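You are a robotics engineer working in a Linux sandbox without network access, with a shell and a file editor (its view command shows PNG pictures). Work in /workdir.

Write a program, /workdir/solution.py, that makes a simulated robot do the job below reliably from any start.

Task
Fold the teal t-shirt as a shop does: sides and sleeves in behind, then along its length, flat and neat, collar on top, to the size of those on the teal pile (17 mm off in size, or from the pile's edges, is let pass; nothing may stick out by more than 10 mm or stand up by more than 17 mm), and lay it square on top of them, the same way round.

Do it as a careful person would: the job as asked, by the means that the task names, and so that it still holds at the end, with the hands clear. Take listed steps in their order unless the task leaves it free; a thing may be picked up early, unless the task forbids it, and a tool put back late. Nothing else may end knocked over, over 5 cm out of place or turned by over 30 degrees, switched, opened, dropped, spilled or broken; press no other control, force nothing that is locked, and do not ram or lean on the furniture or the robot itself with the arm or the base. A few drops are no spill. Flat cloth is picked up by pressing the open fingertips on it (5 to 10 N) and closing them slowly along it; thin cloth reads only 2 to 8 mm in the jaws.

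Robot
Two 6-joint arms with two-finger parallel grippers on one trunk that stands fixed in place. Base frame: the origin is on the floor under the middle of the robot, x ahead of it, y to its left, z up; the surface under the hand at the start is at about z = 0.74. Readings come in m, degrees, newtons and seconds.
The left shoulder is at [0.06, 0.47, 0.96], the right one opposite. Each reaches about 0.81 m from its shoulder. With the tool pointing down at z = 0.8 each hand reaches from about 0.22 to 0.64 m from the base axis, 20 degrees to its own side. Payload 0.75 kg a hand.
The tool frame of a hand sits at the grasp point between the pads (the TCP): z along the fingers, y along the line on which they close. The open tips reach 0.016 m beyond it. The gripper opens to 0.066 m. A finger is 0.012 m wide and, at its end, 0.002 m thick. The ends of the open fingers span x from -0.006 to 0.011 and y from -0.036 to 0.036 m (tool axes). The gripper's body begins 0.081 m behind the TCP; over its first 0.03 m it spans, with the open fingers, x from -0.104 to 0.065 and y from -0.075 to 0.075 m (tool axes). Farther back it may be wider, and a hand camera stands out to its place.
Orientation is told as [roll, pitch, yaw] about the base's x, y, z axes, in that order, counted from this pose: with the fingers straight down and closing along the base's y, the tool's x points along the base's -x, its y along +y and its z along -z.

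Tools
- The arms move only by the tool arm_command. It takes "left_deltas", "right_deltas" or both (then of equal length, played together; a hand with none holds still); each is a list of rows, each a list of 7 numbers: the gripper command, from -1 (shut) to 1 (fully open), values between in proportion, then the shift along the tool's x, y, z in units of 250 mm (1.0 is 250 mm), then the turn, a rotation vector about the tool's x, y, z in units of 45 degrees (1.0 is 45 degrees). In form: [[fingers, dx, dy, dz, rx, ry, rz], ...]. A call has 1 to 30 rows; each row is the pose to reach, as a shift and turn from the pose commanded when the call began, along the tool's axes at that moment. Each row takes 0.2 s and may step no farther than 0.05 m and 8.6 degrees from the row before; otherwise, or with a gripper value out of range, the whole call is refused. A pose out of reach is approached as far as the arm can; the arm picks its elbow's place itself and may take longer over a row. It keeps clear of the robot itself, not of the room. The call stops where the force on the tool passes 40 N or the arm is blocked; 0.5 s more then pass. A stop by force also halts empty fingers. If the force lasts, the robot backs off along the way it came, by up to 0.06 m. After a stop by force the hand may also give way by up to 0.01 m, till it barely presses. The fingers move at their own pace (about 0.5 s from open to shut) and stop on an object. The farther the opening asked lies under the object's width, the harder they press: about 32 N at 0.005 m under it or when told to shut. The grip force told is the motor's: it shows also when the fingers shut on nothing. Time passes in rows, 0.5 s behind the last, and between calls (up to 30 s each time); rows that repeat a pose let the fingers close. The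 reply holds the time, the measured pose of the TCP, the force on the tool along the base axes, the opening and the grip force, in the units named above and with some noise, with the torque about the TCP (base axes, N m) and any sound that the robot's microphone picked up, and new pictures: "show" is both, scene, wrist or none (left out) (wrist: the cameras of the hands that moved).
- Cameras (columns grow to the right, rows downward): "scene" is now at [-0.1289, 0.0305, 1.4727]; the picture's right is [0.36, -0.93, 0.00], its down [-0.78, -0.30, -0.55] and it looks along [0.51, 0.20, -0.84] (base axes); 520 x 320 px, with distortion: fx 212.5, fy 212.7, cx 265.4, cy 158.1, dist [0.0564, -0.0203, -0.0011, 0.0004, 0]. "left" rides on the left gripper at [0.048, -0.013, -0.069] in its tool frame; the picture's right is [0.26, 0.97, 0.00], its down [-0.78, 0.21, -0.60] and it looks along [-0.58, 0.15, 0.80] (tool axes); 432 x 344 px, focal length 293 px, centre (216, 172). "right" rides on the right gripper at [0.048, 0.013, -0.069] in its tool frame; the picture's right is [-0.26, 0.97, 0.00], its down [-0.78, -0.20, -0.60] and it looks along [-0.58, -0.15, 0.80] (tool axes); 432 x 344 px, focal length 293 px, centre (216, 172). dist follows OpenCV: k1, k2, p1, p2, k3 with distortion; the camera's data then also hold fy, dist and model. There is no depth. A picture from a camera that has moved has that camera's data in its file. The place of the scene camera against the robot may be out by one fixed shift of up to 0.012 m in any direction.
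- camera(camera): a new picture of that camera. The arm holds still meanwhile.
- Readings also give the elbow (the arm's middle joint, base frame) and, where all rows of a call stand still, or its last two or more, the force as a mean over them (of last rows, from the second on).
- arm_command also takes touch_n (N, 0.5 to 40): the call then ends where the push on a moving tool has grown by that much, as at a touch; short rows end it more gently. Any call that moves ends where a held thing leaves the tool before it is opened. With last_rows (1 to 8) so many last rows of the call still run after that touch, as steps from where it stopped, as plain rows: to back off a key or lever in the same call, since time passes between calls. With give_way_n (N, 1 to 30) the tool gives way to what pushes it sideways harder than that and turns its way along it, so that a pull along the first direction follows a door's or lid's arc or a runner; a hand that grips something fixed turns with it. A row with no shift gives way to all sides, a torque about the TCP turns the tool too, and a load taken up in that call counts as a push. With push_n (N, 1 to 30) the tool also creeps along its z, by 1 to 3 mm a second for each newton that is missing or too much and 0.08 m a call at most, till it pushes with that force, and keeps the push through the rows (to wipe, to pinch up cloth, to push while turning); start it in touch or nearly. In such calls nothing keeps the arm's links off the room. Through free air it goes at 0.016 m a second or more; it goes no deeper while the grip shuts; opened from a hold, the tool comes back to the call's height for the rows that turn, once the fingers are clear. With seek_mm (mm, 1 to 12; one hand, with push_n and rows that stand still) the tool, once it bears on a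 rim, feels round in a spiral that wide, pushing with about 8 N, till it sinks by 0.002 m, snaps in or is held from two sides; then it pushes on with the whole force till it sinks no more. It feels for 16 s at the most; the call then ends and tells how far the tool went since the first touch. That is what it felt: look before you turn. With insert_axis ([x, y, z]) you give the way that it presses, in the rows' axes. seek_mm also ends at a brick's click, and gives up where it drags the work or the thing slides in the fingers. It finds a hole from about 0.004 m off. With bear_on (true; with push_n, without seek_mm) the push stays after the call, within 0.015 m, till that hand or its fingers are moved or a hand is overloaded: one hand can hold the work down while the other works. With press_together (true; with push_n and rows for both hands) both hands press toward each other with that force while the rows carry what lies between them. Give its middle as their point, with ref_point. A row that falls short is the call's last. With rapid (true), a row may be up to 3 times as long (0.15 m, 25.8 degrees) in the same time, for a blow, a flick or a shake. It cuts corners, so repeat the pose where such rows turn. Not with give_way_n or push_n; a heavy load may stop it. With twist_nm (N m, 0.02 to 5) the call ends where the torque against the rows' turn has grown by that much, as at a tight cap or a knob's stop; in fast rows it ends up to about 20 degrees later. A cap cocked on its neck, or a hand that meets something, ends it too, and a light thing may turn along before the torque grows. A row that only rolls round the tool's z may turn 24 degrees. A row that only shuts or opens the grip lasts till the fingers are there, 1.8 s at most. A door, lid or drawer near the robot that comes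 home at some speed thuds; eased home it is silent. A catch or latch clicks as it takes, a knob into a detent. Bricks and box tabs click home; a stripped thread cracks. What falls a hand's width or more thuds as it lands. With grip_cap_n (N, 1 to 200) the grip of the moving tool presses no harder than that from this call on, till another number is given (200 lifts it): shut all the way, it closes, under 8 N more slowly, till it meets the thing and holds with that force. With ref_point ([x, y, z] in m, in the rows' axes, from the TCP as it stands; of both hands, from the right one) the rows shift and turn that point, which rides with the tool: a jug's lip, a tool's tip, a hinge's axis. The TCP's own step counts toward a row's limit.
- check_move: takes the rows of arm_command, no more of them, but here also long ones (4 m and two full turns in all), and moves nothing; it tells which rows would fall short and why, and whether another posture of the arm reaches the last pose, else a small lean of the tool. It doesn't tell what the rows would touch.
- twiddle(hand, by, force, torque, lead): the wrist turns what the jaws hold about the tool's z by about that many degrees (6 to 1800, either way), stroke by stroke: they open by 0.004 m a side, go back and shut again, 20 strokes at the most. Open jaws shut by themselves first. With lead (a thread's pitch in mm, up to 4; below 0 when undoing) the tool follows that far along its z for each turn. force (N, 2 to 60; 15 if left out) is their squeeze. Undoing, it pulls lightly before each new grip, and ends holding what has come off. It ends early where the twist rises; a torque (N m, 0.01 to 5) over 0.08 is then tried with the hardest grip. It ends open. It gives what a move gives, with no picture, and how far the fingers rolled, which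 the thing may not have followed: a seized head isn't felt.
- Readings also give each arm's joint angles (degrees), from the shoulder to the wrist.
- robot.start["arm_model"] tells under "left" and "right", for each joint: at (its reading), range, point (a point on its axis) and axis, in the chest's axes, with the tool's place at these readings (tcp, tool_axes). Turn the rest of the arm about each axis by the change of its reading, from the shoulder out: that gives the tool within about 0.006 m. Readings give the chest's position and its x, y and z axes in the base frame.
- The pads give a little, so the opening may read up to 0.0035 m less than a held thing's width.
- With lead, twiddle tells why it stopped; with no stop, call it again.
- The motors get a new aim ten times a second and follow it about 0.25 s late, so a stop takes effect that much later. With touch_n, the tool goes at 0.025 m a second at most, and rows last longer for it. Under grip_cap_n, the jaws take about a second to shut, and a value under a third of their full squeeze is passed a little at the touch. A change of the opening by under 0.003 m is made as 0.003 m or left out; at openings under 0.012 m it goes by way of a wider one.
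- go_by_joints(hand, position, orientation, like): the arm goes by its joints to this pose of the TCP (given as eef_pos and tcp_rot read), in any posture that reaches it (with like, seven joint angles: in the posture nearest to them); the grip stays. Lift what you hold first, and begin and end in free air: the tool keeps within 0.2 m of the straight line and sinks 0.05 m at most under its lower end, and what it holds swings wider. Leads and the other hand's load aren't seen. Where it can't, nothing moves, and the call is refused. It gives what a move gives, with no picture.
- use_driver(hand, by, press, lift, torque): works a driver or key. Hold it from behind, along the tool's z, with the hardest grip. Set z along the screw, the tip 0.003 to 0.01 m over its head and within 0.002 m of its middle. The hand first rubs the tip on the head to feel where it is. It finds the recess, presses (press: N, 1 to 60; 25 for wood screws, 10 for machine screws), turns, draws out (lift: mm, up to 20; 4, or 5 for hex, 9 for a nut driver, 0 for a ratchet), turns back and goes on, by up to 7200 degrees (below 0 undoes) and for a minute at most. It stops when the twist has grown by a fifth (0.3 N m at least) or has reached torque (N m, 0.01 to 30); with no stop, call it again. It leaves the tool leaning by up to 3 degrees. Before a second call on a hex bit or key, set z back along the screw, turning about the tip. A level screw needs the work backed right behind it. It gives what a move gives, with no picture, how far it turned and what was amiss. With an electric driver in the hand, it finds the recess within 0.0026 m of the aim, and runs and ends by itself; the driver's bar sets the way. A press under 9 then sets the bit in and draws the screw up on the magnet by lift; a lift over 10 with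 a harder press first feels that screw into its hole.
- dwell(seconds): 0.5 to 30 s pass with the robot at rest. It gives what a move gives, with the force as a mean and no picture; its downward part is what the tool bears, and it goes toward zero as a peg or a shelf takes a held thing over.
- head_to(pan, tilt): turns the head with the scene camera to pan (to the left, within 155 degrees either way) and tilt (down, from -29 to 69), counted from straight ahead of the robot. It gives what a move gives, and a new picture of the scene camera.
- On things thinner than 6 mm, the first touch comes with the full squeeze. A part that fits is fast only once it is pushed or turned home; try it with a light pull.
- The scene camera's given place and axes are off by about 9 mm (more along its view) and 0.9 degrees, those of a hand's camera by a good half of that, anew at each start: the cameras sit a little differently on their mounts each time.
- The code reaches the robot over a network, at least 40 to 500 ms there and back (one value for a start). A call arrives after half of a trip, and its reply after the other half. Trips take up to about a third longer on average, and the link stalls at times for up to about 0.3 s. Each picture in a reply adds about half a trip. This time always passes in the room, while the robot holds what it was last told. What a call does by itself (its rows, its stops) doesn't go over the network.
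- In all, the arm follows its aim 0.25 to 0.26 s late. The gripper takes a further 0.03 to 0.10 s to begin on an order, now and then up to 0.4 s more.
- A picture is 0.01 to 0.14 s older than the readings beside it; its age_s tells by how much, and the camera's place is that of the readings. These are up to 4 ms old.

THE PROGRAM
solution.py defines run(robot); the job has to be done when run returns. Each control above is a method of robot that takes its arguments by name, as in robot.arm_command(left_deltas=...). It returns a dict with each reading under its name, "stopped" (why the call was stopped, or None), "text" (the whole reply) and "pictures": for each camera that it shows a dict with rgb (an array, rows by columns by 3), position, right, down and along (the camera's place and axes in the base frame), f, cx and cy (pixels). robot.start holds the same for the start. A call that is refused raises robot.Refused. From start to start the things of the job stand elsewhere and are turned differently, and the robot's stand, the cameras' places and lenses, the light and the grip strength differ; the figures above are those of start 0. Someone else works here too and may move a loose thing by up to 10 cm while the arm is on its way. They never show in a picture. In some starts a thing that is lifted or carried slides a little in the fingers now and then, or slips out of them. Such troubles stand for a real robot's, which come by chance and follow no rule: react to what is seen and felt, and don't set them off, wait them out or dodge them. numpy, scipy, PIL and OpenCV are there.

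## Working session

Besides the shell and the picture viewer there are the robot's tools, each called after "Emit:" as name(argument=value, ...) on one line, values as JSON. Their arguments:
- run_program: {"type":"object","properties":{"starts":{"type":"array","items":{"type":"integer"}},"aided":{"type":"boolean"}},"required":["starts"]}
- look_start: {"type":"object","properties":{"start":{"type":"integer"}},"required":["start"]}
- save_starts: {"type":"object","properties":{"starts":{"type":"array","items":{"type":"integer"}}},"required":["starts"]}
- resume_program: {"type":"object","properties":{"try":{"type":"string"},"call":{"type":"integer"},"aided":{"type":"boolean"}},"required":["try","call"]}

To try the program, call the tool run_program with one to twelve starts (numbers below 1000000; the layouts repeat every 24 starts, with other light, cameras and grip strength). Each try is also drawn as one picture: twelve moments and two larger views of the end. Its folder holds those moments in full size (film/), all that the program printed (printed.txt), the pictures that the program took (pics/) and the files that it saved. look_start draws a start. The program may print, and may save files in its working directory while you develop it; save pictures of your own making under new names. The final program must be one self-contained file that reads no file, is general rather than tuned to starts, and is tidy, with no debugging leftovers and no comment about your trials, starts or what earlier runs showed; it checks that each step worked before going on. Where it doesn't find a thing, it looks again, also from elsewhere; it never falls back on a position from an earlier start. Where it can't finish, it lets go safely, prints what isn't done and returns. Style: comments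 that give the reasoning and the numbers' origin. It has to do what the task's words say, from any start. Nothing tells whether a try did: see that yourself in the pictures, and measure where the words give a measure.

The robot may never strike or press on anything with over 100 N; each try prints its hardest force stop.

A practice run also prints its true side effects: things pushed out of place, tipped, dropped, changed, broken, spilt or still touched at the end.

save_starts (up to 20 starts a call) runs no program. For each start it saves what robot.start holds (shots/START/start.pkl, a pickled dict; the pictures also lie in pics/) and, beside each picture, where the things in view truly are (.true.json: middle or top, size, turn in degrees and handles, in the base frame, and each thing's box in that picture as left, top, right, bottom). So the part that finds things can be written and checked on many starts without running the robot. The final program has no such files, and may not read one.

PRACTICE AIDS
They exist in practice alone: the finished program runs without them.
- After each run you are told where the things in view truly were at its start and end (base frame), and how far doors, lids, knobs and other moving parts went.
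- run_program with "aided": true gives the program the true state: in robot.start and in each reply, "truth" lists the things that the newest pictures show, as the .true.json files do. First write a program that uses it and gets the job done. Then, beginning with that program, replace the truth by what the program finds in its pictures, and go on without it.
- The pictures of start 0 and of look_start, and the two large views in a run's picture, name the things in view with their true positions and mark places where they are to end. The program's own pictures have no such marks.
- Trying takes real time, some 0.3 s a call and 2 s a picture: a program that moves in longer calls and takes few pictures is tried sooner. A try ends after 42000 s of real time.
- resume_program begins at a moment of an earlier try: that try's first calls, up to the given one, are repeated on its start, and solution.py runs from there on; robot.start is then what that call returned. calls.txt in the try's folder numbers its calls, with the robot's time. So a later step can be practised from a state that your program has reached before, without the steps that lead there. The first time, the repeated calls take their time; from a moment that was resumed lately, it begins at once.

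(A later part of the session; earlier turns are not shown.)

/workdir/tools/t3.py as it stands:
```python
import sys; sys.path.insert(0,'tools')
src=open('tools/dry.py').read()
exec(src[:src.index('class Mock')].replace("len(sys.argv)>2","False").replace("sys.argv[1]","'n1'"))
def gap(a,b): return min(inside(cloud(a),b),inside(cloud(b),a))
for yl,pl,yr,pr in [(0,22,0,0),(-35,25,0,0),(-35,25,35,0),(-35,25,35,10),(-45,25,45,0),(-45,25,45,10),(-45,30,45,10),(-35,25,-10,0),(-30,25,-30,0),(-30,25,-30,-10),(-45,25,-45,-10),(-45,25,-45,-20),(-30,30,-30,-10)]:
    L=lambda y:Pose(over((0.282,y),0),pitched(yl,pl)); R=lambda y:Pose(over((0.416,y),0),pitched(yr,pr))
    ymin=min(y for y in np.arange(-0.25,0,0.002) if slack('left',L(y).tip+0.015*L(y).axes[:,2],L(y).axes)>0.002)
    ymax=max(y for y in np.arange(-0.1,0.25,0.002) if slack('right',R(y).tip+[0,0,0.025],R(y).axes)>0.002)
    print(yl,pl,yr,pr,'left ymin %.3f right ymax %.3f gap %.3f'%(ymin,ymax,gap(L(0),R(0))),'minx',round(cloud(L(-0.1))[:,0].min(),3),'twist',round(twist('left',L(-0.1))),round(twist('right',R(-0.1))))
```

```bash
cd /workdir; cat src/z_dev.py; cat build.sh; cat exp/p5.py; cat exp/t3.py; ls exp tools; ls runs | tail -30
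```

```text
# ======================= development harness (not part of the final program)
import inspect, pickle, time, os
LOGF = open('log.txt', 'w')
def say(*a): print(*[np.round(x, 4).tolist() if isinstance(x, np.ndarray) else x for x in a], file=LOGF, flush=True)
def things(r):
    t = r.get('truth'); return (t['things'] if isinstance(t, dict) else t) or []
def true_shirt(r):
    t = [x for x in things(r) if x['name'] == 'teal t-shirt']; return t[0] if t else None
def variant(batch):
    for k in range(100):
        try: os.close(os.open(f'/tmp/variant_{batch}_{k}', os.O_CREAT | os.O_EXCL)); return k
        except FileExistsError: pass
class Tap:
    def __init__(s, robot):
        s.r = robot; s.start = robot.start; s.Refused = robot.Refused; s.t0 = time.time(); s.log = [('start', dict(robot.start), None)]; s.notes = []
    def __getattr__(s, name):
        def call(**kw):
            f = inspect.currentframe().f_back; names = []; arms = None
            while f and f.f_code.co_name not in ('run', 'core_run'):
                if f.f_code.co_name == 'move': arms = f.f_locals.get('self'); rows = f.f_locals['rows']; last = f.f_locals['last']
                elif not f.f_code.co_name.startswith(('<', 'wrapped')): names.append(f.f_code.co_name)
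                f = f.f_back
            r = getattr(s.r, name)(**kw)
            hs = [h for h in HANDS if h + '_deltas' in kw]
            tag = '.'.join(names[::-1]) + ('!' if 'push_n' in kw else '') + ' ' + ('both' if len(hs) == 2 else hs[0] if hs else name)
            s.log.append((tag, dict(r), {h: tuple(rows[h][last]) for h in hs} if arms else None))
            say(f"[{len(s.log)-1}] {tag} t={r.get('time_s')} real={time.time()-s.t0:.0f}", r.get('stopped') or '', [l for l in r['text'].split('\n') if 'reach' in l or 'sound' in l] or '')
            for h in hs:
                R = tool_axes(r[h + '_tcp_rot']); tip = np.array(r[h + '_eef_pos']) + TIP * R[:, 2]
                m = min(slack(h, p.tip, p.axes) for p in rows[h][1:])
                say('    ', h, 'tip', tip, r[h + '_tcp_rot'], 'err', np.round(1000 * (tip - rows[h][last].tip)).astype(int), 'F', r[h + '_contact_force'], 'gap', r[h + '_finger_gap'], f'!!slack {m:.3f}' if m < -0.002 else '', f"!!j7 {r[h+'_joint angles'][6]}" if abs(r[h+'_joint angles'][6])>168 else '')
            t = true_shirt(r)
            if t: say('     shirt', t['own_corners'], t['neck'], t['top_z'])
            return r
        return call
    def save(s): pickle.dump(s.log, open('log.pkl', 'wb'))

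import glob
def resumed(robot,run):
    for d in glob.glob(f'/workdir/runs/{run}_start*'):
        if f"t={robot.start['time_s']} " not in open(d+'/log.txt').read(): continue
        for i,(t,r,c) in enumerate(pickle.load(open(d+'/log.pkl','rb'))):
            if r['time_s']==robot.start['time_s'] and np.allclose(r['left_eef_pos'],robot.start['left_eef_pos'],atol=0.0006) and np.allclose(r['right_eef_pos'],robot.start['right_eef_pos'],atol=0.0006):
                j=Job(robot); j.correction,p=pickle.load(open(d+'/state.pkl','rb')); j.pile=Frame(*p)
                pickle.dump((j.correction,tuple(j.pile)),open('state.pkl','wb'))
                if c: j.arms.aim.update({h:Pose(*p) for h,p in c.items()})
                j.arms.reading=r
                return j,int(d.split('start')[-1]),t
def tell(j,tag=''):
    r=j.arms.reading; T=true_shirt(r); p=[x for x in things(r) if x['name'].startswith('fold') and x['centre'][2]>0.785]
    if T and p:
        f=Frame(np.array(p[0]['centre'][:2]),direction(p[0]['yaw']+90)); c=np.array(T['corners'])
        say('TELL',tag,p[0]['centre'],p[0]['yaw'],np.round(1000*np.c_[f.of(c),c[:,2]-0.802]).astype(int).tolist(),T['top_z'])
def slabs(j,tag):
    S=sorted([x for x in things(j.arms.reading) if x['name'].startswith('fold')],key=lambda x:-x['centre'][2])
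    say('SLABS',tag,[(x['centre'][0],x['centre'][1],x['yaw']+90) for x in S])
def scan(j,place,height=0.02,back=True):
    axes = pitched(bearing('right', place) - 150, -37)
    camera = axes @ np.array([0.048, 0.013, -0.069 - TIP]); side=np.append(axes[:2,1],0)
    for k in (-1,1):
        st={'right': Pose(over(place, height + 0.33) - camera+0.04*k*side+0.03*np.append(unit(axes[:2,0]),0)*-1, axes, OPEN)}
        j.arms.move(st,st,st,show='wrist')
    if back: j.stand_back()
def _spy(name):
    f=getattr(Job,name)
    def wrapped(self,*a,**k):
        r=f(self,*a,**k); say('  >',name,*[x for x in a if isinstance(x,str)],*([a[1].place] if name=='corner_close_up' else []),'->',short(r)); return r
    setattr(Job,name,wrapped)
def short(r):
    if isinstance(r,Frame): return f"F({r.origin[0]:.3f},{r.origin[1]:.3f},{heading(r.along):.1f})"
    if isinstance(r,tuple): return ' '.join(short(x) for x in r)
    return str(np.round(r,4)) if isinstance(r,(float,np.ndarray)) else str(r)
for n in ('corner_close_up','rectangle','body_frame','folded','half_folded'): _spy(n)
def _mishap(self,*a): Exception.__init__(self,*a); say('MISHAP',inspect.currentframe().f_back.f_code.co_name,*a)
Trouble.__init__=_mishap
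def _after(name,g):
    f=getattr(Job,name)
    def wrapped(self,*a,**k):
        r=f(self,*a,**k); g(self); return r
    setattr(Job,name,wrapped)
def _keep(j): pickle.dump((j.correction,tuple(j.pile)),open('state.pkl','wb')); pickle.dump(tuple(j.home),open('home.pkl','wb')); say('HOME',short(j.home)); slabs(j,'start')
_after('survey',_keep)
_after('fetch_pile',lambda j:slabs(j,'fetched'))
_after('turn_onto_pile',lambda j:tell(j,'laid'))
_after('pat',lambda j:tell(j,'patted'))
_after('return_pile',lambda j:(slabs(j,'home'),tell(j,'end')))
_way=way_home
def way_home(pile,home,most=4,margin=0.0,bound=np.inf):
    r=_way(pile,home,most,margin,bound)
    if not margin: say('PLAN',short(pile),round(r[0],3),[(s.side,round(s.length,3),round(s.bend*s.length),short(s.end())) for s in r[1]])
    return r
whole=run
def run(robot):
    t=Tap(robot)
    try: job(t)
    except Trouble as e: say('TROUBLE',e); print('TROUBLE',e)
    finally: t.save()
#!/bin/bash
cd /workdir; cat src/a_base.py src/b_vision.py src/c_job.py src/z_dev.py exp/$1.py > solution.py; python3 -m py_compile solution.py && python3 -m pyflakes solution.py 2>/dev/null | grep -v "unused\|multiple" ; rm -f /tmp/variant_$1_*
def _peek(f,h):
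    def g(j): j.look_down(f,h); j.stand_back()
    return g
_after('fold_far_side',_peek(Frame(np.array([0.37,0.12]),direction(0)),0.0))
_after('stage',_peek(STAGE,0.02))
def job(robot):
    say('variant 0'); whole(robot)
def hanging(x, height, lean=0, hem_ahead=0.0, hem_lower=0.083, twist=0, span=0.285,y=0.01):
    half = math.sqrt(span ** 2 - hem_lower ** 2) / 2
    return {'left': reaching('left', over((x, y + half), height), pitched(twist - 75), lean),
            'right': reaching('right', over((x + hem_ahead, y - half), height - hem_lower), pitched(-60), lean)}
def job(robot):
    j,s,t=resumed(robot,'073'); v=variant('t3_%d'%s); say('variant',v)
    def rep(tag):
        T=true_shirt(j.arms.reading); d=lambda p,h:np.round(1000*(np.array(p)-j.arms.tip(h))).astype(int)
        say('NECK',tag,d(T['neck'],'left'),'cuff',d(T['own_corners'][3],'left'),'hem',d(T['own_corners'][0],'right'))
    def go(tag,*st,**k): j.carry(*st,show='scene',**k); rep(tag)
    a,b,y,h=[(0.04,0.065,0.03,0.5),(0.02,0.05,0.04,0.49),(0.04,0.04,0.02,0.5)][v]
    go('far',hanging(0.5,0.51,45,hem_lower=a),hanging(0.68, h, 60,hem_lower=a,y=y), hanging(0.68, h-0.04, 60,hem_lower=a,y=y), step=0.04)
    go('mid',hanging(0.48, 0.32, 25, 0.015, b, span=0.3,y=(y+0.01)/2), step=0.04)
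    go('drawn',hanging(0.25, 0.19, 0, 0.025, 0.072, span=0.32), step=0.04)
    j.fold_near_side(); j.smooth(); j.half_folded()
exp:
c1.py
c2.py
e1.py
e2.py
e3.py
e4.py
e5.py
e6.py
e7.py
e8.py
e9.py
f1.py
f2.py
f3.py
f4.py
g1.py
g2.py
h1.py
h2.py
h3.py
h4.py
k1.py
k2.py
k3.py
lib0.py
lib1.py
lib2.py
m1.py
n1.py
n2.py
n3.py
n4.py
n5.py
p1.py
p2.py
p3.py
p4.py
p5.py
params.txt
q1.py
q2.py
q3.py
q4.py
q5.py
r1.py
r2.py
s1.py
t1.py
t2.py
t3.py

tools:
core.py
crop.py
cuffs.py
dry.py
dry2.py
dry3.py
dry4.py
dry5.py
dry6.py
dry7.py
lg.sh
miss.py
mont.py
pics.py
pilefit.py
pinches.py
seq.py
snaps.py
stereo.py
t1.py
t2.py
t3.py
t4.py
t5.py
t6.py
t7.py
t8.py
t9.py
top.py
u1.py
u2.py
u3.py
u4.py
v1.py
vw.py
w1.py
w2.py
x1.py
x2.py
x3.py
x4.py
x5.py
y1.py
y2.py
zoom.py
072_start132
072_start156
072_start157
072_start159
072_start84
073_start172
073_start173
073_start174
073_start175
073_start176
073_start177
073_start178
073_start179
073_start180
073_start181
073_start182
073_start183
074_start176
075_start176
076_start176
077_start156
077_start159
077_start176
077_start177
078_start173
079_start173
080_start173
081_start173
082_start173
083_start173
```

```bash
cd /workdir; cat tools/y2.py; echo ------; cat tools/u3.py; echo -----; cat tools/u4.py; echo ------; cat tools/core.py; echo -----; cat tools/pics.py; echo ----; cat tools/x5.py; echo; cat tools/dry7.py
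```

```text
exec(open('tools/core.py').read())
class R:
    def __init__(s,r): s.start=r
def jobat(run,s,r):
    j=Job(R(r)); j.correction,p=pickle.load(open(f'/workdir/runs/{run}_start{s}/state.pkl','rb')); j.pile=Frame(*p); return j
if __name__=='__main__':
 for run in sys.argv[1].split(','):
  for s,L in logs(run):
    k=[i for i,(t,r,_) in enumerate(L) if 'fold_far_side' in t]
    if not k: continue
    pin=[i for i in k if 'pinch!' in L[i][0]][-1]; car=[i for i in k if 'carry' in L[i][0]][-1]; end=k[-1]
    j=jobat(run,s,L[pin][1]); _,f=j.near_fold_frame(); tips={h:f.of(j.arms.tip(h)) for h in HANDS}
    T=true_shirt(L[pin][1]); oc=np.array(T['own_corners'])
    far=lambda a:a[np.argmax(a[:,0])]
    tc,th=f.of(far(oc[2:])),f.of(far(oc[:2]))
    out=[]
    for i in (car,end):
        o=jobat(run,s,L[i][1]).shirt(0.008); pl=np.array([-0.12,-0.06,0,0.06,0.12,0.18])
        a,c=f.of(o).T
        W=[np.ptp(c[np.abs(a-p)<0.005]) if (np.abs(a-p)<0.005).any() else 0 for p in pl]; N=np.min(c[np.abs(a)<0.005])
        out.append((np.round(1000*np.array(W)).astype(int).tolist(),round(1000*N)))
    j2=jobat(run,s,L[car][1]); oc2=np.array(true_shirt(L[car][1])['own_corners']); ic=2+np.argmax(oc[2:,0]); ih=np.argmax(oc[:2,0])
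    oc3=np.array(true_shirt(L[end][1])['own_corners'])
    mm=lambda v:round(1000*v)
    print(run,s,*out,'| tip/true at pinch',mm(tips['left'][1]),mm(tc[1]),mm(tips['right'][1]),mm(th[1]),'| at end',mm(f.of(j2.arms.tip('left'))[1]),mm(f.of(oc2[ic])[1]),mm(f.of(oc3[ic])[1]),'/',mm(f.of(j2.arms.tip('right'))[1]),mm(f.of(oc2[ih])[1]),mm(f.of(oc3[ih])[1]))
------
exec(open('tools/core.py').read())
import re
def hullish(V,f,h):
    os_=V.patches(grid_round(f.origin,0.16,0.001),h); os_=[o for o in os_ if (np.abs(f.of(o.mean(0)))<(0.12,0.1)).all()]
    return np.concatenate(os_)
ims=[];labs=[]
def draw(W,g,h,lab):
    u,v=np.meshgrid(np.arange(0.15,-0.15,-0.0008),np.arange(0.13,-0.13,-0.0008),indexing='ij'); G=g.origin+u[...,None]*g.along+v[...,None]*g.across
    im=np.ascontiguousarray(np.clip(W.colours(G,h)*1.3,0,255).astype(np.uint8)[...,::-1])
    for m,c in ((0,(0,255,255)),(0.01,(0,0,255))):
        cv2.rectangle(im,(round((0.13-0.0945-m)/0.0008),round((0.15-0.1145-m)/0.0008)),(round((0.13+0.0945+m)/0.0008),round((0.15+0.1145+m)/0.0008)),c,1)
    ims.append(im); labs.append(lab)
for run in sys.argv[1].split(','):
  for s,L in logs(run):
    corr=pickle.load(open(f'/workdir/runs/{run}_start{s}/state.pkl','rb'))[0]
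    k=[i for i,(t,r,_) in enumerate(L) if 'turn_onto_pile' in t]
    if not k: continue
    downs=[i for i,(t,r,_) in enumerate(L) if 'look_down' in t and 'right' in (r.get('pictures') or {})]
    b=[i for i in downs if i<k[0]][-1]; after=[i for i in downs if i>k[-1]]
    if not after: continue
    V=View(L[b][1]['pictures']['right'],corr['right']); p=true_pile(L[b:]); f=Frame(np.array(p['centre'][:2]),direction(p['yaw']+90))
    o=hullish(V,f,0.052)
    (l,ln),(r_,rn)=(edge(o,sg*f.across,f.origin,0.08) for sg in (1,-1)); g=Frame((l+r_)/2,-left_of(unit(ln-rn)))
    q=g.of(o)[:,0]; g=g.moved((q.min()+q.max())/2)
    size=np.array([np.ptp(q),(l-r_)@g.across])
    if len(sys.argv)>2: draw(V,g,0.052,f'{s} pile')
    for a in after:
        W=View(L[a][1]['pictures']['right'],corr['right']); o2=hullish(W,f,0.075); q=g.of(o2)
        pl=np.arange(-0.1,0.101,0.025)
        print(s,a,'pile',np.round(1000*size),np.round(1000*f.of(g.origin)),round(f.turn_to(g),1),'top',round(1000*(true_shirt(L[a][1])['top_z']-0.802)),'ends',np.round(1000*(np.array([-q[:,0].min(),q[:,0].max()])-0.1145)),'L',np.round(1000*(g.rim(o2,1,pl)-0.0945)).astype(int),'R',np.round(1000*(g.rim(o2,-1,pl)-0.0945)).astype(int))
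        draw(W,g,0.075,f'{run} {s}.{a}')
mont(ims,min(6,len(ims)),'/tmp/a.png',1.0,labs)
-----
exec(open('tools/core.py').read())
import re
ims=[];labs=[]
for run in sys.argv[1].split(','):
  for s,L in logs(run,list(map(int,sys.argv[2].split(','))) if len(sys.argv)>2 else None):
    corr=pickle.load(open(f'/workdir/runs/{run}_start{s}/state.pkl','rb'))[0]
    downs=[i for i,(t,r,_) in enumerate(L) if 'look_down' in t and 'right' in (r.get('pictures') or {})]
    def last(p): 
        k=[i for i,(t,r,_) in enumerate(L) if re.search(p,t)]; k=[i for i in downs if k and i>k[-1]]; return k[0] if k else None
    for name,i,h,sg in (('strip',last('fold_far_side'),0.01,-1),('stage',last(r'(^|\.)stage\.'),0.015,1),('laid',last('turn_onto_pile'),0.075,1)):
        if i is None: continue
        V=View(L[i][1]['pictures']['right'],corr['right']); T=true_shirt(L[i][1]); c=np.array(T['corners'])[:,:2]; m=c.mean(0)
        up=unit(np.array(T['neck'][:2])-m); g=Frame(m,up)
        o=np.concatenate([o for o in V.patches(grid_round(m,0.27,0.001),h) if (np.abs(g.of(o.mean(0)))<(0.12,0.09)).all()])
        if name=='strip': g=g.moved(0.1)
        (l,ln),(r_,rn)=(edge(o,k*g.across,g.origin,0.08) for k in (1,-1)); g=Frame((l+r_)/2,-left_of(unit(ln-rn)))
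        g=g.moved(g.of(o)[:,0].max()); pl=-np.arange(0.04,0.39 if name=='strip' else 0.23,0.03)
        a,b=g.rim(o,1,pl),g.rim(o,-1,pl)
        if name!='laid': a,b=b,a
        print(s,name,'len',round(1000*np.ptp(g.of(o)[:,0])),'W',np.round(1000*(a+b)).astype(int),'near',np.round(1000*b).astype(int))
        u,v=np.meshgrid(np.arange(0.02,-0.27,-0.001),np.arange(0.125,-0.125,-0.001)*(1 if name=='laid' else -1),indexing='ij'); G=g.origin+u[...,None]*g.along+v[...,None]*g.across
        im=np.ascontiguousarray(np.clip(V.colours(G,h)*1.3,0,255).astype(np.uint8)[...,::-1]); cv2.rectangle(im,(30,20),(219,249),(0,255,255),1); ims.append(im); labs.append(f'{s} {name} {round(1000*(T["top_z"]-(0.802 if name=="laid" else 0.74)))}')
mont(ims,min(6,len(ims)),'/tmp/a.png',1.0,labs)
------
import glob,pickle,numpy as np,cv2,sys
sys.path.insert(0,'/workdir/tools')
from mont import mont
for f in sorted(glob.glob('/workdir/src/[a-y]_*.py')): exec(compile(open(f).read(),f,'exec'))
def logs(run,starts=None):
    for d in sorted(glob.glob(f'/workdir/runs/{run}_start*'),key=lambda d:int(d.split('start')[-1])):
        s=int(d.split('start')[-1])
        if starts and s not in starts: continue
        try: yield s,pickle.load(open(d+'/log.pkl','rb'))
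        except FileNotFoundError: pass
def things(r):
    t = r.get('truth'); return (t['things'] if isinstance(t, dict) else t) or []
def true_shirt(r):
    t = [x for x in things(r) if x['name'] == 'teal t-shirt']; return t[0] if t else None
def true_pile(L):
    for _,r,_ in L:
        for x in things(r):
            if x['name'].startswith('folded') and x['centre'][2]>0.785: return x
def pose_of(r,h):
    R=tool_axes(r[h+'_tcp_rot']); return Pose(np.array(r[h+'_eef_pos'])+TIP*R[:,2],R)
np.set_printoptions(precision=4,suppress=True,linewidth=200)
-----
# pics.py out cols scale run cam tagregex[:k] [starts]   -> montage of pictures in log.pkl; cam 'top' = rectified scene
import sys,pickle,re,glob,os,cv2,numpy as np
sys.path.insert(0,'/workdir/tools')
from mont import mont
from vw import topv
out,cols,scale,run=sys.argv[1],int(sys.argv[2]),float(sys.argv[3]),sys.argv[4]
specs=sys.argv[5].split(',')
ds=sorted(glob.glob(f'/workdir/runs/{run}_start*'),key=lambda d:int(d.split('start')[-1]))
if len(sys.argv)>6: ds=[f'/workdir/runs/{run}_start{s}' for s in sys.argv[6].split(',')]
box=list(map(float,os.environ.get('BOX','0.18,0.72,-0.29,0.29').split(',')))
crop=os.environ.get('CROP')
ims=[];labs=[]
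for d in ds:
    try: L=pickle.load(open(d+'/log.pkl','rb'))
    except Exception as e: continue
    v=open(d+'/log.txt').readline().split()[1:2]
    for sp in specs:
        cam,tag,*k=sp.split(':')
        c={'top':'scene','s':'scene','l':'left','r':'right','tl':'left','tr':'right'}[cam]
        hits=[(t,r['pictures'][c]) for t,r,_ in L if re.search(tag,t) and c in (r.get('pictures') or {})]
        if k:
            try: hits=[hits[int(k[0])]]
            except IndexError: hits=[]
        if not hits and len(specs)>1 and ims: ims.append(np.zeros_like(ims[-1])); labs.append('')
        for t,p in hits:
            p=dict(p); p['rgb']=np.ascontiguousarray(p['rgb'][...,::-1])
            if cam[0]=='t': im=topv(p,float(os.environ.get('Z',0.745)),*box,res=0.002/scale)
            else:
                im=p['rgb']
                if crop: x0,y0,x1,y1=map(int,crop.split(',')); im=im[y0:y1,x0:x1]
                im=cv2.resize(im,None,fx=scale,fy=scale,interpolation=cv2.INTER_AREA if scale<1 else cv2.INTER_CUBIC)
            ims.append(im); labs.append(f"s{d.split('start')[-1]} v{''.join(v)} {t}")
mont(ims,cols,out,1.0,labs)
----
exec(open('tools/core.py').read())
import re,os
n=0
for d in sorted(glob.glob('/workdir/runs/0[5-9]*_start*')):
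    try: L=pickle.load(open(d+'/log.pkl','rb'))
    except Exception: continue
    prev=None
    for i,(t,r,c) in enumerate(L):
        S={round(x['centre'][2],2):np.array(x['centre'][:2]) for x in things(r) if x['name'].startswith('fold')}
        top=S.get(0.79); mid=S.get(0.77)
        if 'slide' in t and '!' in t and ('stage' not in t): n+=1
        if top is None or mid is None: continue
        off=np.round(1000*(mid-top))
        if prev is not None and np.linalg.norm(off-prev[0])>9:
            k=[j for j in range(i+1) if '!' in L[j][0]][-1]; q=L[k-1][1]
            print(os.path.basename(d),i,t,'off',prev[0],'->',off,'top',prev[1],'->',top,'|',L[k][0],'before',q['right_eef_pos'],q['right_contact_force'],'after',L[k][1]['right_contact_force'],round(L[k][1]['time_s']-q['time_s'],1))
        prev=off,top
print(n)

import sys; sys.path.insert(0,'tools')
src=open('tools/dry.py').read()
exec(src[:src.index('def go(')].replace("len(sys.argv)>2","False").replace("exec(re.match(r'P=.*'","(lambda *a:0)(re.match(r''").replace("open(f'exp/{sys.argv[1]}.py').read()","''"))
(nf,nh),(w,wh)=NEAR_FOLD,STRIP
HALF=[(0,0.05),(0.03,0.16),(0.095,0.245),(0.17,0.2),(0.15,0.1625),(0.44,0.1625),(0.44,-nh+0.01),(0.02,-nf+0.01),(0,-0.05)]
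STR=[(0,0.05),(0.02,w/2),(0.22,w/2),(0.43,wh/2),(0.43,-wh/2),(0.22,-w/2),(0.02,-w/2),(0,-0.05)]
PKG=[(0,0.05),(0.02,w/2+0.008),(0.225,w/2+0.008),(0.225,-w/2-0.008),(0.02,-w/2-0.008),(0,-0.05)]
M=Mock(); M.v=True
for home in (Frame(np.array([0.35,-0.5]),direction(20)),Frame(np.array([0.58,-0.6]),direction(-33)),Frame(np.array([0.475,-0.495]),direction(-30))):
    j=Job(M); j.pile=j.home=home; j.stand_back(); j.corner_close_up=lambda h,c:c.place
    out=[None]; pile=[home]; j.shirt=lambda *a:out[0]; j.folded=lambda *a:pile[0]
    out[0]=poly(Frame(np.array([0.4,0.17]),direction(-88)),HALF); j.smooth()
    out[0]=poly(Frame(np.array([0.365,0.35]),direction(-90)),HALF); j.fold_far_side()
    out[0]=poly(Frame(np.array([0.365,0.345]),direction(-90)),STR)
    carry=j.carry
    def c2(*a,**k): carry(*a,**k); out[0]=poly(Frame(np.array([0.365,0.1]),direction(-90)),PKG)
    j.carry=c2; j.fold_length(); j.carry=carry
    def slide(way,h,*a,**k):
        if h<0.05: out[0]=poly(Frame(STAGE.at(-0.112,0),STAGE.along),PKG)
        else: pile[0]=way[-1] if len(a)>1 else BENCH
        return Job.slide(j,way,h,*a,**k)
    j.slide=slide; j.stage(); j.fetch_pile(); j.look_down(BENCH.moved(0,0,-90),0.062); j.stand_back(); j.turn_onto_pile(); j.pat()
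    def fp(near):
        fr=inspect.currentframe().f_back; j.pile=fr.f_locals["stroke"].end()
    j.find_pile=fp; j.return_pile()
    M.v=False
for t,w in M.worst.items(): print(f'{t:50s}',{k:round(float(v),3) for k,v in w.items()})
```

```bash
cd /workdir; grep -v "^     " runs/073_start175/log.txt | cut -c1-190 | head -190
```

```text
variant 0
[1] survey.calibrate.stand_back both t=2.4 real=2  
[2] survey.calibrate head_to t=3.7 real=3  
[3] survey.calibrate both t=6.4 real=5  
[4] survey.calibrate both t=8.2 real=7  
[5] survey.calibrate both t=9.9 real=9  
[6] survey.calibrate both t=11.9 real=11  
[7] survey.calibrate both t=14.1 real=13  
[8] survey.calibrate.stand_back both t=16.9 real=15  
  > folded -> F(0.425,-0.644,-22.3)
HOME F(0.425,-0.644,-22.3)
SLABS start [(0.427, -0.647, -22.0), (0.426, -0.655, -20.0)]
  > folded -> F(0.425,-0.644,-22.3)
[9] fold_first_side.attempt.spread.pinch both t=20.1 real=17  
  > corner_close_up left [0.4135, 0.035] -> [0.4036 0.0313]
  > corner_close_up right [0.4337, -0.1723] -> [ 0.4359 -0.1766]
[10] fold_first_side.attempt.spread.pinch both t=21.5 real=23  
[11] fold_first_side.attempt.spread.pinch both t=22.3 real=29  
[12] fold_first_side.attempt.spread.pinch! both t=35.0 real=183  
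[13] fold_first_side.attempt.spread.carry both t=38.0 real=225  
[14] fold_first_side.attempt.spread.carry both t=40.0 real=245  
[15] fold_first_side.attempt.spread.carry both t=43.8 real=281  
[16] fold_first_side.attempt.spread.let_go.stand_back both t=47.6 real=302  
  > folded -> F(0.425,-0.644,-22.3)
[17] fold_first_side.attempt.pinch_open_side.pinch both t=51.5 real=305  
  > corner_close_up left [0.272, -0.1504] -> [ 0.2633 -0.1539]
  > corner_close_up right [0.572, -0.0932] -> [ 0.5707 -0.0946]
[18] fold_first_side.attempt.pinch_open_side.pinch both t=53.0 real=313  
[19] fold_first_side.attempt.pinch_open_side.pinch both t=53.9 real=321  
[20] fold_first_side.attempt.pinch_open_side.pinch! both t=58.6 real=364  
[21] fold_first_side.attempt.pinch_open_side.carry both t=61.2 real=387  
[22] fold_first_side.lay_crosswise.carry both t=64.0 real=409  
[23] fold_first_side.lay_crosswise.carry both t=68.6 real=434  
[24] fold_first_side.lay_crosswise.carry both t=70.5 real=447  
[25] fold_first_side.lay_crosswise.carry both t=73.9 real=474  
[26] fold_first_side.fold_near_side.carry both t=76.8 real=500  
[27] fold_first_side.fold_near_side.let_go.stand_back both t=81.8 real=523  
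  > body_frame -> F(0.399,0.251,-94.9) 0.4384
[28] fold_first_side.smooth.press both t=84.9 real=525  
[29] fold_first_side.smooth.press! both t=89.1 real=563  
[30] fold_first_side.smooth.press.stand_back both t=92.8 real=576  
  > body_frame -> F(0.358,0.338,-88.1) 0.4462
  > half_folded -> True
  > folded -> F(0.425,-0.644,-22.2)
[31] attempt.fold_far_side.pinch both t=96.5 real=579  
  > corner_close_up left [0.6075, 0.233] -> [0.6043 0.2195]
  > corner_close_up right [0.5316, -0.0916] -> [ 0.5289 -0.0946]
[32] attempt.fold_far_side.pinch both t=98.0 real=585  
[33] attempt.fold_far_side.pinch both t=98.8 real=592  
[34] attempt.fold_far_side.pinch! both t=102.3 real=623  
[35] attempt.fold_far_side.carry both t=104.9 real=652  
[36] attempt.fold_far_side.carry both t=106.2 real=665  
[37] attempt.fold_far_side.let_go.stand_back both t=110.8 real=682  
[38] attempt.g.look_down right t=114.5 real=684  
[39] attempt.g.look_down right t=115.6 real=685  
[40] attempt.g.stand_back both t=119.0 real=687  
  > folded -> F(0.425,-0.644,-22.3)
  > rectangle -> F(0.379,0.111,-89.2) 0.445 0.1737
[41] attempt.fold_length.pinch both t=122.8 real=690  
  > corner_close_up left [0.3046, -0.1034] -> [ 0.293 -0.113]
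  > corner_close_up right [0.4603, -0.0943] -> [ 0.4568 -0.0956]
[42] attempt.fold_length.pinch both t=124.3 real=691  
[43] attempt.fold_length.pinch both t=125.1 real=693  
[44] attempt.fold_length.pinch! both t=137.6 real=803  
[45] attempt.fold_length.carry both t=139.4 real=820  
[46] attempt.fold_length.carry both t=141.0 real=837  
[47] attempt.fold_length.carry both t=143.4 real=867  
[48] attempt.fold_length.carry both t=144.9 real=886  
[49] attempt.fold_length.let_go.stand_back both t=149.5 real=917  
  > rectangle -> F(0.396,-0.009,-83.7) 0.2133 0.1941
[50] stage.slide.press both t=153.0 real=921  
[51] stage.slide.press! both t=157.6 real=996  
[52] stage.slide.press.stand_back both t=161.4 real=1014  
  > rectangle -> F(0.375,0.084,-15.8) 0.221 0.1896
[53] g.look_down right t=165.3 real=1016  
[54] g.look_down right t=166.1 real=1017  
[55] g.stand_back both t=169.9 real=1019  
  > folded -> F(0.425,-0.644,-22.2)
[56] fetch_pile.slide.press right t=172.4 real=1021  
[57] fetch_pile.slide.press! right t=179.0 real=1034  
[58] fetch_pile.slide.press.stand_back right t=181.9 real=1037  
  > folded -> F(0.377,-0.199,-20.6)
[59] fetch_pile.slide.press both t=185.9 real=1040  
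[60] fetch_pile.slide.press! both t=189.5 real=1047  
[61] fetch_pile.slide.press.stand_back both t=193.5 real=1051  
  > folded -> F(0.382,-0.188,0.1)
SLABS fetched [(0.38, -0.192, 0.0), (0.385, -0.195, 2.0)]
[62] lay_on_pile.from_above.look_down right t=198.4 real=1053  
[63] lay_on_pile.from_above.look_down right t=199.4 real=1054  
[64] lay_on_pile.from_above.look_down right t=200.2 real=1055  
[65] lay_on_pile.from_above.stand_back right t=205.1 real=1057  
[66] lay_on_pile.from_above.stand_back right t=205.9 real=1058  
  > folded -> F(0.383,-0.188,0.3)
  > rectangle -> F(0.375,0.084,-15.8) 0.2228 0.1899
[67] lay_on_pile.attempt.turn_onto_pile.pinch both t=210.4 real=1061  
  > corner_close_up left [0.4987, 0.1428] -> [0.4995 0.132 ]
  > corner_close_up right [0.4496, -0.0304] -> [ 0.4429 -0.0403]
[68] lay_on_pile.attempt.turn_onto_pile.pinch both t=211.5 real=1064  
[69] lay_on_pile.attempt.turn_onto_pile.pinch both t=212.4 real=1073  
[70] lay_on_pile.attempt.turn_onto_pile.pinch! both t=219.7 real=1172 stopped in row 7 (left hand): the held thing left the tool; the commanded pose is now the measured one 
[71] lay_on_pile.attempt.turn_onto_pile.carry both t=224.5 real=1232  
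[72] lay_on_pile.attempt.turn_onto_pile.carry both t=226.1 real=1256  
[73] lay_on_pile.attempt.turn_onto_pile.let_go.stand_back both t=235.7 real=1328  
TELL laid [0.38, -0.192, 0.792] -90.0 [[-101, -74, 21], [101, -85, 8], [109, 84, 9], [-90, 98, 19]] 0.835
[74] lay_on_pile.from_above.look_down right t=240.6 real=1330  
[75] lay_on_pile.from_above.look_down right t=241.6 real=1331  
[76] lay_on_pile.from_above.look_down right t=242.4 real=1331  
[77] lay_on_pile.from_above.stand_back right t=247.3 real=1334  
[78] lay_on_pile.from_above.stand_back right t=248.1 real=1335  
[79] lay_on_pile.pat right t=250.6 real=1336  
[80] lay_on_pile.pat right t=252.6 real=1346  
[81] lay_on_pile.pat right t=254.8 real=1359  
[82] lay_on_pile.pat right t=256.8 real=1372  
[83] lay_on_pile.pat right t=259.1 real=1382  
[84] lay_on_pile.pat right t=261.3 real=1395  
[85] lay_on_pile.pat.stand_back right t=263.3 real=1396  
TELL patted [0.38, -0.192, 0.792] -90.0 [[-103, -76, 22], [102, -85, 8], [109, 83, 10], [-92, 97, 17]] 0.833
[86] lay_on_pile.from_above.look_down right t=268.2 real=1399  
[87] lay_on_pile.from_above.look_down right t=269.2 real=1399  
[88] lay_on_pile.from_above.look_down right t=270.0 real=1400  
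[89] lay_on_pile.from_above.stand_back right t=274.9 real=1402  
[90] lay_on_pile.from_above.stand_back right t=275.7 real=1403  
  > folded -> F(0.400,-0.197,-5.8)
PLAN F(0.383,-0.188,0.3) 0.028 [(-90, 0.24, 26, 'F(0.438,-0.421,26.3)'), (-90, 0.14, -39, 'F(0.454,-0.560,-12.7)'), (-90, np.float64(0.089), -13, 'F(0.425,-0.644,-25.7)')]
[91] return_pile.press right t=280.6 real=1406  
[92] return_pile.press! right t=287.2 real=1456  
[93] return_pile.press! right t=288.6 real=1473  
[94] return_pile.press.stand_back right t=293.6 real=1486  
[95] return_pile.press.stand_back right t=295.0 real=1487  
  > folded -> F(0.441,-0.435,9.0)
PLAN F(0.422,-0.431,15.1) 0.02 [(-90, 0.07, 0, 'F(0.440,-0.498,15.1)'), (-90, np.float64(0.147), -39, 'F(0.429,-0.644,-23.9)')]
[96] return_pile.press right t=298.7 real=1489  
[97] return_pile.press! right t=303.3 real=1514  
[98] return_pile.press.stand_back right t=307.7 real=1526  
  > folded -> F(0.450,-0.510,-2.0)
PLAN F(0.432,-0.503,4.1) 0.018 [(-90, 0.07, 0, 'F(0.437,-0.573,4.1)'), (-90, np.float64(0.073), -26, 'F(0.426,-0.644,-21.9)')]
[99] return_pile.press right t=311.6 real=1528  
[100] return_pile.press! right t=316.0 real=1550  
[101] return_pile.press.stand_back right t=320.5 real=1562  
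  > folded -> F(0.443,-0.590,-13.5)
PLAN F(0.426,-0.579,-7.4) 0.021 [(-90, 0.1, 0, 'F(0.413,-0.678,-7.4)'), (90, np.float64(0.036), -13, 'F(0.422,-0.643,-20.4)')]
[102] return_pile.press right t=324.7 real=1564  
[103] return_pile.press! right t=329.9 real=1591  
[104] return_pile.press.stand_back right t=334.8 real=1601  
  > folded -> F(0.416,-0.695,-25.4)
PLAN F(0.402,-0.680,-19.3) 0.018 [(90, np.float64(0.043), 0, 'F(0.416,-0.640,-19.3)')]
[105] return_pile.press right t=338.2 real=1603  
[106] return_pile.press! right t=342.2 real=1614  
[107] return_pile.press.stand_back right t=346.1 real=1621  
  > folded -> F(0.437,-0.654,-33.3)
PLAN F(0.425,-0.638,-27.2) 0.009 []
SLABS home [(0.427, -0.642, -27.0), (0.425, -0.642, -25.0)]
TELL end [0.427, -0.642, 0.792] -117.0 [[-103, -77, 22], [102, -86, 7], [109, 84, 8], [-93, 97, 18]] 0.834
```

```bash
cd /workdir; python3 tools/y2.py 073,072; python3 tools/u4.py 073; cp /tmp/a.png /tmp/u4.png; python3 tools/u3.py 073
```

```text
073 172 ([0, 170, 173, 169, 165, 153], -4) ([169, 172, 175, 173, 169, 159], -4) | tip/true at pinch 295 294 208 210 | at end 42 38 33 / 98 104 91
073 174 ([0, 176, 179, 167, 155, 131], -5) ([179, 177, 181, 171, 161, 151], -5) | tip/true at pinch 302 298 219 221 | at end 33 36 36 / 86 83 80
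073 175 ([18, 174, 176, 168, 160, 88], -3) ([180, 176, 176, 170, 162, 160], -3) | tip/true at pinch 313 307 224 223 | at end 19 27 28 / 82 83 80
073 176 ([16, 176, 172, 166, 160, 156], 1) ([184, 178, 173, 170, 165, 160], 1) | tip/true at pinch 301 300 208 210 | at end 32 39 32 / 98 97 84
073 177 ([0, 171, 171, 167, 153, 145], -2) ([173, 175, 173, 171, 161, 155], -2) | tip/true at pinch 303 298 205 205 | at end 33 36 30 / 100 100 83
073 178 ([0, 165, 167, 165, 161, 147], -3) ([175, 167, 169, 167, 167, 159], -3) | tip/true at pinch 317 315 224 225 | at end 17 19 15 / 82 81 79
073 179 ([0, 167, 167, 165, 161, 151], -3) ([175, 169, 167, 165, 161, 155], -3) | tip/true at pinch 320 316 207 209 | at end 15 23 18 / 98 100 78
073 180 ([156, 156, 152, 150, 140, 48], -4) ([158, 156, 158, 154, 146, 138], -6) | tip/true at pinch 322 318 231 234 | at end 13 14 8 / 75 75 66
073 181 ([168, 160, 162, 162, 160, 90], -3) ([170, 162, 164, 166, 160, 154], -5) | tip/true at pinch 319 315 220 223 | at end 16 19 10 / 86 91 76
073 182 ([0, 169, 173, 176, 170, 157], -3) ([172, 172, 173, 177, 174, 161], -3) | tip/true at pinch 301 300 212 213 | at end 35 28 31 / 91 94 90
073 183 ([0, 157, 155, 150, 143, 143], -2) ([161, 161, 157, 155, 145, 144], -2) | tip/true at pinch 325 323 221 223 | at end 9 13 13 / 84 83 69
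172 strip len 420 W [171 177 178 175 176 175 175 175 172 169 164 159] near [81 88 89 87 89 88 88 89 88 88 87 86]
172 stage len 232 W [193 190 192 190 188 191 187] near [98 93 97 96 94 97 94]
172 laid len 241 W [182 191 187 183 179 177 184] near [89 96 95 91 90 91 95]
174 strip len 399 W [171 176 176 175 173 175 177 174 169 165 161 159] near [85 88 88 88 86 88 91 91 91 90 90 89]
174 stage len 214 W [173 175 173 176 179 182   0] near [86 86 87 87 89 91  0]
174 laid len 223 W [183 183 181 181 182 183 173] near [92 92 91 90 91 92 85]
175 strip len 401 W [172 176 175 173 171 173 173 173 171 168 164 164] near [85 88 88 87 86 86 87 87 87 87 86 87]
175 stage len 216 W [182 185 188 191 190 190  86] near [90 92 94 96 94 93 86]
175 laid len 227 W [199 203 197 190 183 180 171] near [106 104 101  98  95  94  89]
176 strip len 408 W [178 179 178 175 173 173 173 172 171 171 169 167] near [88 90 89 88 86 86 87 88 90 91 91 92]
176 stage len 216 W [177 179 179 179 182 182  50] near [88 90 89 88 91 93 49]
177 strip len 400 W [175 178 175 174 172 172 174 173 171 165 160 160] near [88 90 87 87 86 86 89 90 90 90 90 90]
177 stage len 213 W [189 189 192 196 198 194   0] near [94 94 94 97 99 98  0]
177 laid len 219 W [187 195 189 188 185 187 139] near [96 97 96 94 93 96 53]
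178 strip len 408 W [168 171 171 169 165 166 166 165 165 164 163 162] near [83 85 87 85 82 83 84 84 85 85 85 86]
178 stage len 217 W [167 173 178 182 186 183 163] near [84 89 90 91 93 94 87]
178 laid len 224 W [192 200 192 184 180 182 172] near [ 93 100  96  91  90  90  82]
179 strip len 413 W [169 169 168 165 163 161 164 164 162 160 157 154] near [84 84 85 83 81 80 84 84 83 82 81 79]
179 stage len 223 W [175 175 177 177 175 175 150] near [88 88 87 87 87 90 82]
179 laid len 226 W [190 191 186 176 175 173 155] near [95 96 95 88 89 88 82]
180 strip len 388 W [160 159 163 157 155 153 153 152 150 147 147 144] near [80 80 85 79 77 76 77 76 74 73 72 69]
180 stage len 217 W [159 158 160 163 163 157 114] near [79 79 80 82 81 76 63]
180 laid len 233 W [179 185 177 171 170 168 165] near [94 91 90 86 85 85 80]
181 strip len 416 W [172 172 166 162 160 159 159 158 156 154 153 151] near [87 87 83 80 80 80 82 82 83 83 85 85]
181 stage len 215 W [178 174 171 170 175 170   0] near [90 88 85 84 88 87  0]
181 laid len 225 W [185 197 187 177 168 160 164] near [100 100  95  90  85  83  84]
182 strip len 404 W [162 170 170 170 171 171 174 175 175 172 170 167] near [79 85 85 85 85 85 89 92 93 94 95 95]
182 stage len 218 W [179 180 183 189 192 186 168] near [89 90 92 94 96 93 78]
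182 laid len 232 W [190 189 190 183 184 178 170] near [94 95 93 92 90 88 81]
183 strip len 378 W [155 156 155 154 154 153 151 151 151 149 148 119] near [76 78 79 77 76 77 77 78 78 78 77 47]
183 stage len 213 W [157 158 162 164 163 169   0] near [79 79 80 82 82 82  0]
183 laid len 222 W [188 190 187 180  88 176 152] near [94 94 92 91 88 85 67]
172 86 pile [225. 183.] [-11.  36.] -2.6 top 46 ends [ 2. 10.] L [ -8 -12 -12 -11 -10 -10  -8 -10 -19] R [ 3  1  0  1  5  8  9  4 -2]
172 98 pile [225. 183.] [-11.  36.] -2.6 top 37 ends [ 5. 10.] L [ -9 -11 -11 -11 -10  -9  -7  -6 -19] R [ 2  0  1  2  6  6  6  4 -2]
174 79 pile [220. 178.] [  7. -16.] -0.8 top 40 ends [ 3. -2.] L [  8   7   6   4   1  -3  -4  -7 -25] R [-18 -13 -12 -10  -5  -2   1  -5 -21]
174 91 pile [220. 178.] [  7. -16.] -0.8 top 35 ends [ 5. -1.] L [  8   7   6   2   2  -2  -2  -7 -21] R [-17 -15 -10  -7  -4  -2   2  -3 -18]
175 76 pile [222. 179.] [  8. -16.] 7.2 top 33 ends [-3.  4.] L [ 2  4  4  7 10 13 14  9 -8] R [-17 -13 -13  -9  -6  -3   2   3  -1]
175 88 pile [222. 179.] [  8. -16.] 7.2 top 31 ends [-2.  2.] L [ 2  5  4  7 10 13 14  9 -7] R [-16 -13 -12  -8  -5  -2   3   3  -1]
177 76 pile [217. 176.] [ 0. -6.] 1.2 top 35 ends [-3. -3.] L [ 11  11  10   8   8   5   7  -3 -16] R [-13 -13 -14  -9  -5  -1   0   0 -21]
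177 88 pile [217. 176.] [ 0. -6.] 1.2 top 31 ends [ 0. -5.] L [ 12  11   9   8   9   5  11  -4 -16] R [-16 -13 -12  -6  -2   3   5   5 -45]
178 76 pile [226. 183.] [13. -9.] 2.9 top 38 ends [-4. -1.] L [ 5  4  2  3  5  9 11  9  5] R [-16 -11 -11 -10  -6  -1   1  -6 -10]
178 88 pile [226. 183.] [13. -9.] 2.9 top 34 ends [-0. -3.] L [2 3 2 2 6 7 9 8 4] R [-16 -11 -11 -10  -6   1   1  -5 -10]
179 76 pile [222. 179.] [ 3. 11.] 0.2 top 44 ends [ 3. -2.] L [ -6  -3  -4  -4  -5  -2   0   0 -15] R [-15 -11 -10  -8  -2   1   2   0 -22]
179 88 pile [222. 179.] [ 3. 11.] 0.2 top 37 ends [ 5. -2.] L [ -7  -4  -4  -5  -3   0   1   0 -16] R [-15 -12  -8  -4   2   2   1   1 -17]
180 75 pile [219. 177.] [12.  2.] -0.2 top 41 ends [1. 5.] L [ -4  -8  -6  -6  -7  -6  -1  -7 -17] R [-17 -14 -14 -12 -10  -5  -3  -1 -26]
180 86 pile [219. 177.] [12.  2.] -0.2 top 37 ends [4. 5.] L [ -5  -9  -8  -9  -6  -6   0  -8 -16] R [-17 -14 -14 -12  -8  -6  -5  -2 -26]
181 86 pile [215. 174.] [-8. 14.] 0.6 top 35 ends [-3.  1.] L [-11 -16 -12  -9  -6  -3  -1 -13 -29] R [-11 -14 -11  -5   0   5   9   8 -18]
181 98 pile [215. 174.] [-8. 14.] 0.6 top 36 ends [ 1. -0.] L [-15 -15 -12  -9  -5  -1  -1 -14 -32] R [-12 -10  -7  -1   5   7  11   8 -19]
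182 86 pile [226. 181.] [-9.  6.] 1.0 top 42 ends [2. 1.] L [ -2  -1   0  -3  -5  -1  -6  -6 -13] R [-11  -7  -4  -1   1   4   7   7  -9]
182 98 pile [226. 181.] [-9.  6.] 1.0 top 42 ends [ 3. -1.] L [ -2  -1   1  -2  -3  -8  -8  -9 -19] R [-12  -6  -3   0   2   5   9   9  -8]
183 76 pile [219. 179.] [ 18. -10.] 1.2 top 39 ends [  3. -10.] L [  2  -2  -2   2   7   9   8   6 -14] R [-19 -13 -12 -10  -9  -9  -8  -9 -44]
183 88 pile [219. 179.] [ 18. -10.] 1.2 top 36 ends [  9. -10.] L [ -1  -3  -2   2   7   7   5   3 -17] R [-19 -13 -12 -10  -9  -8  -9  -9 -43]
```

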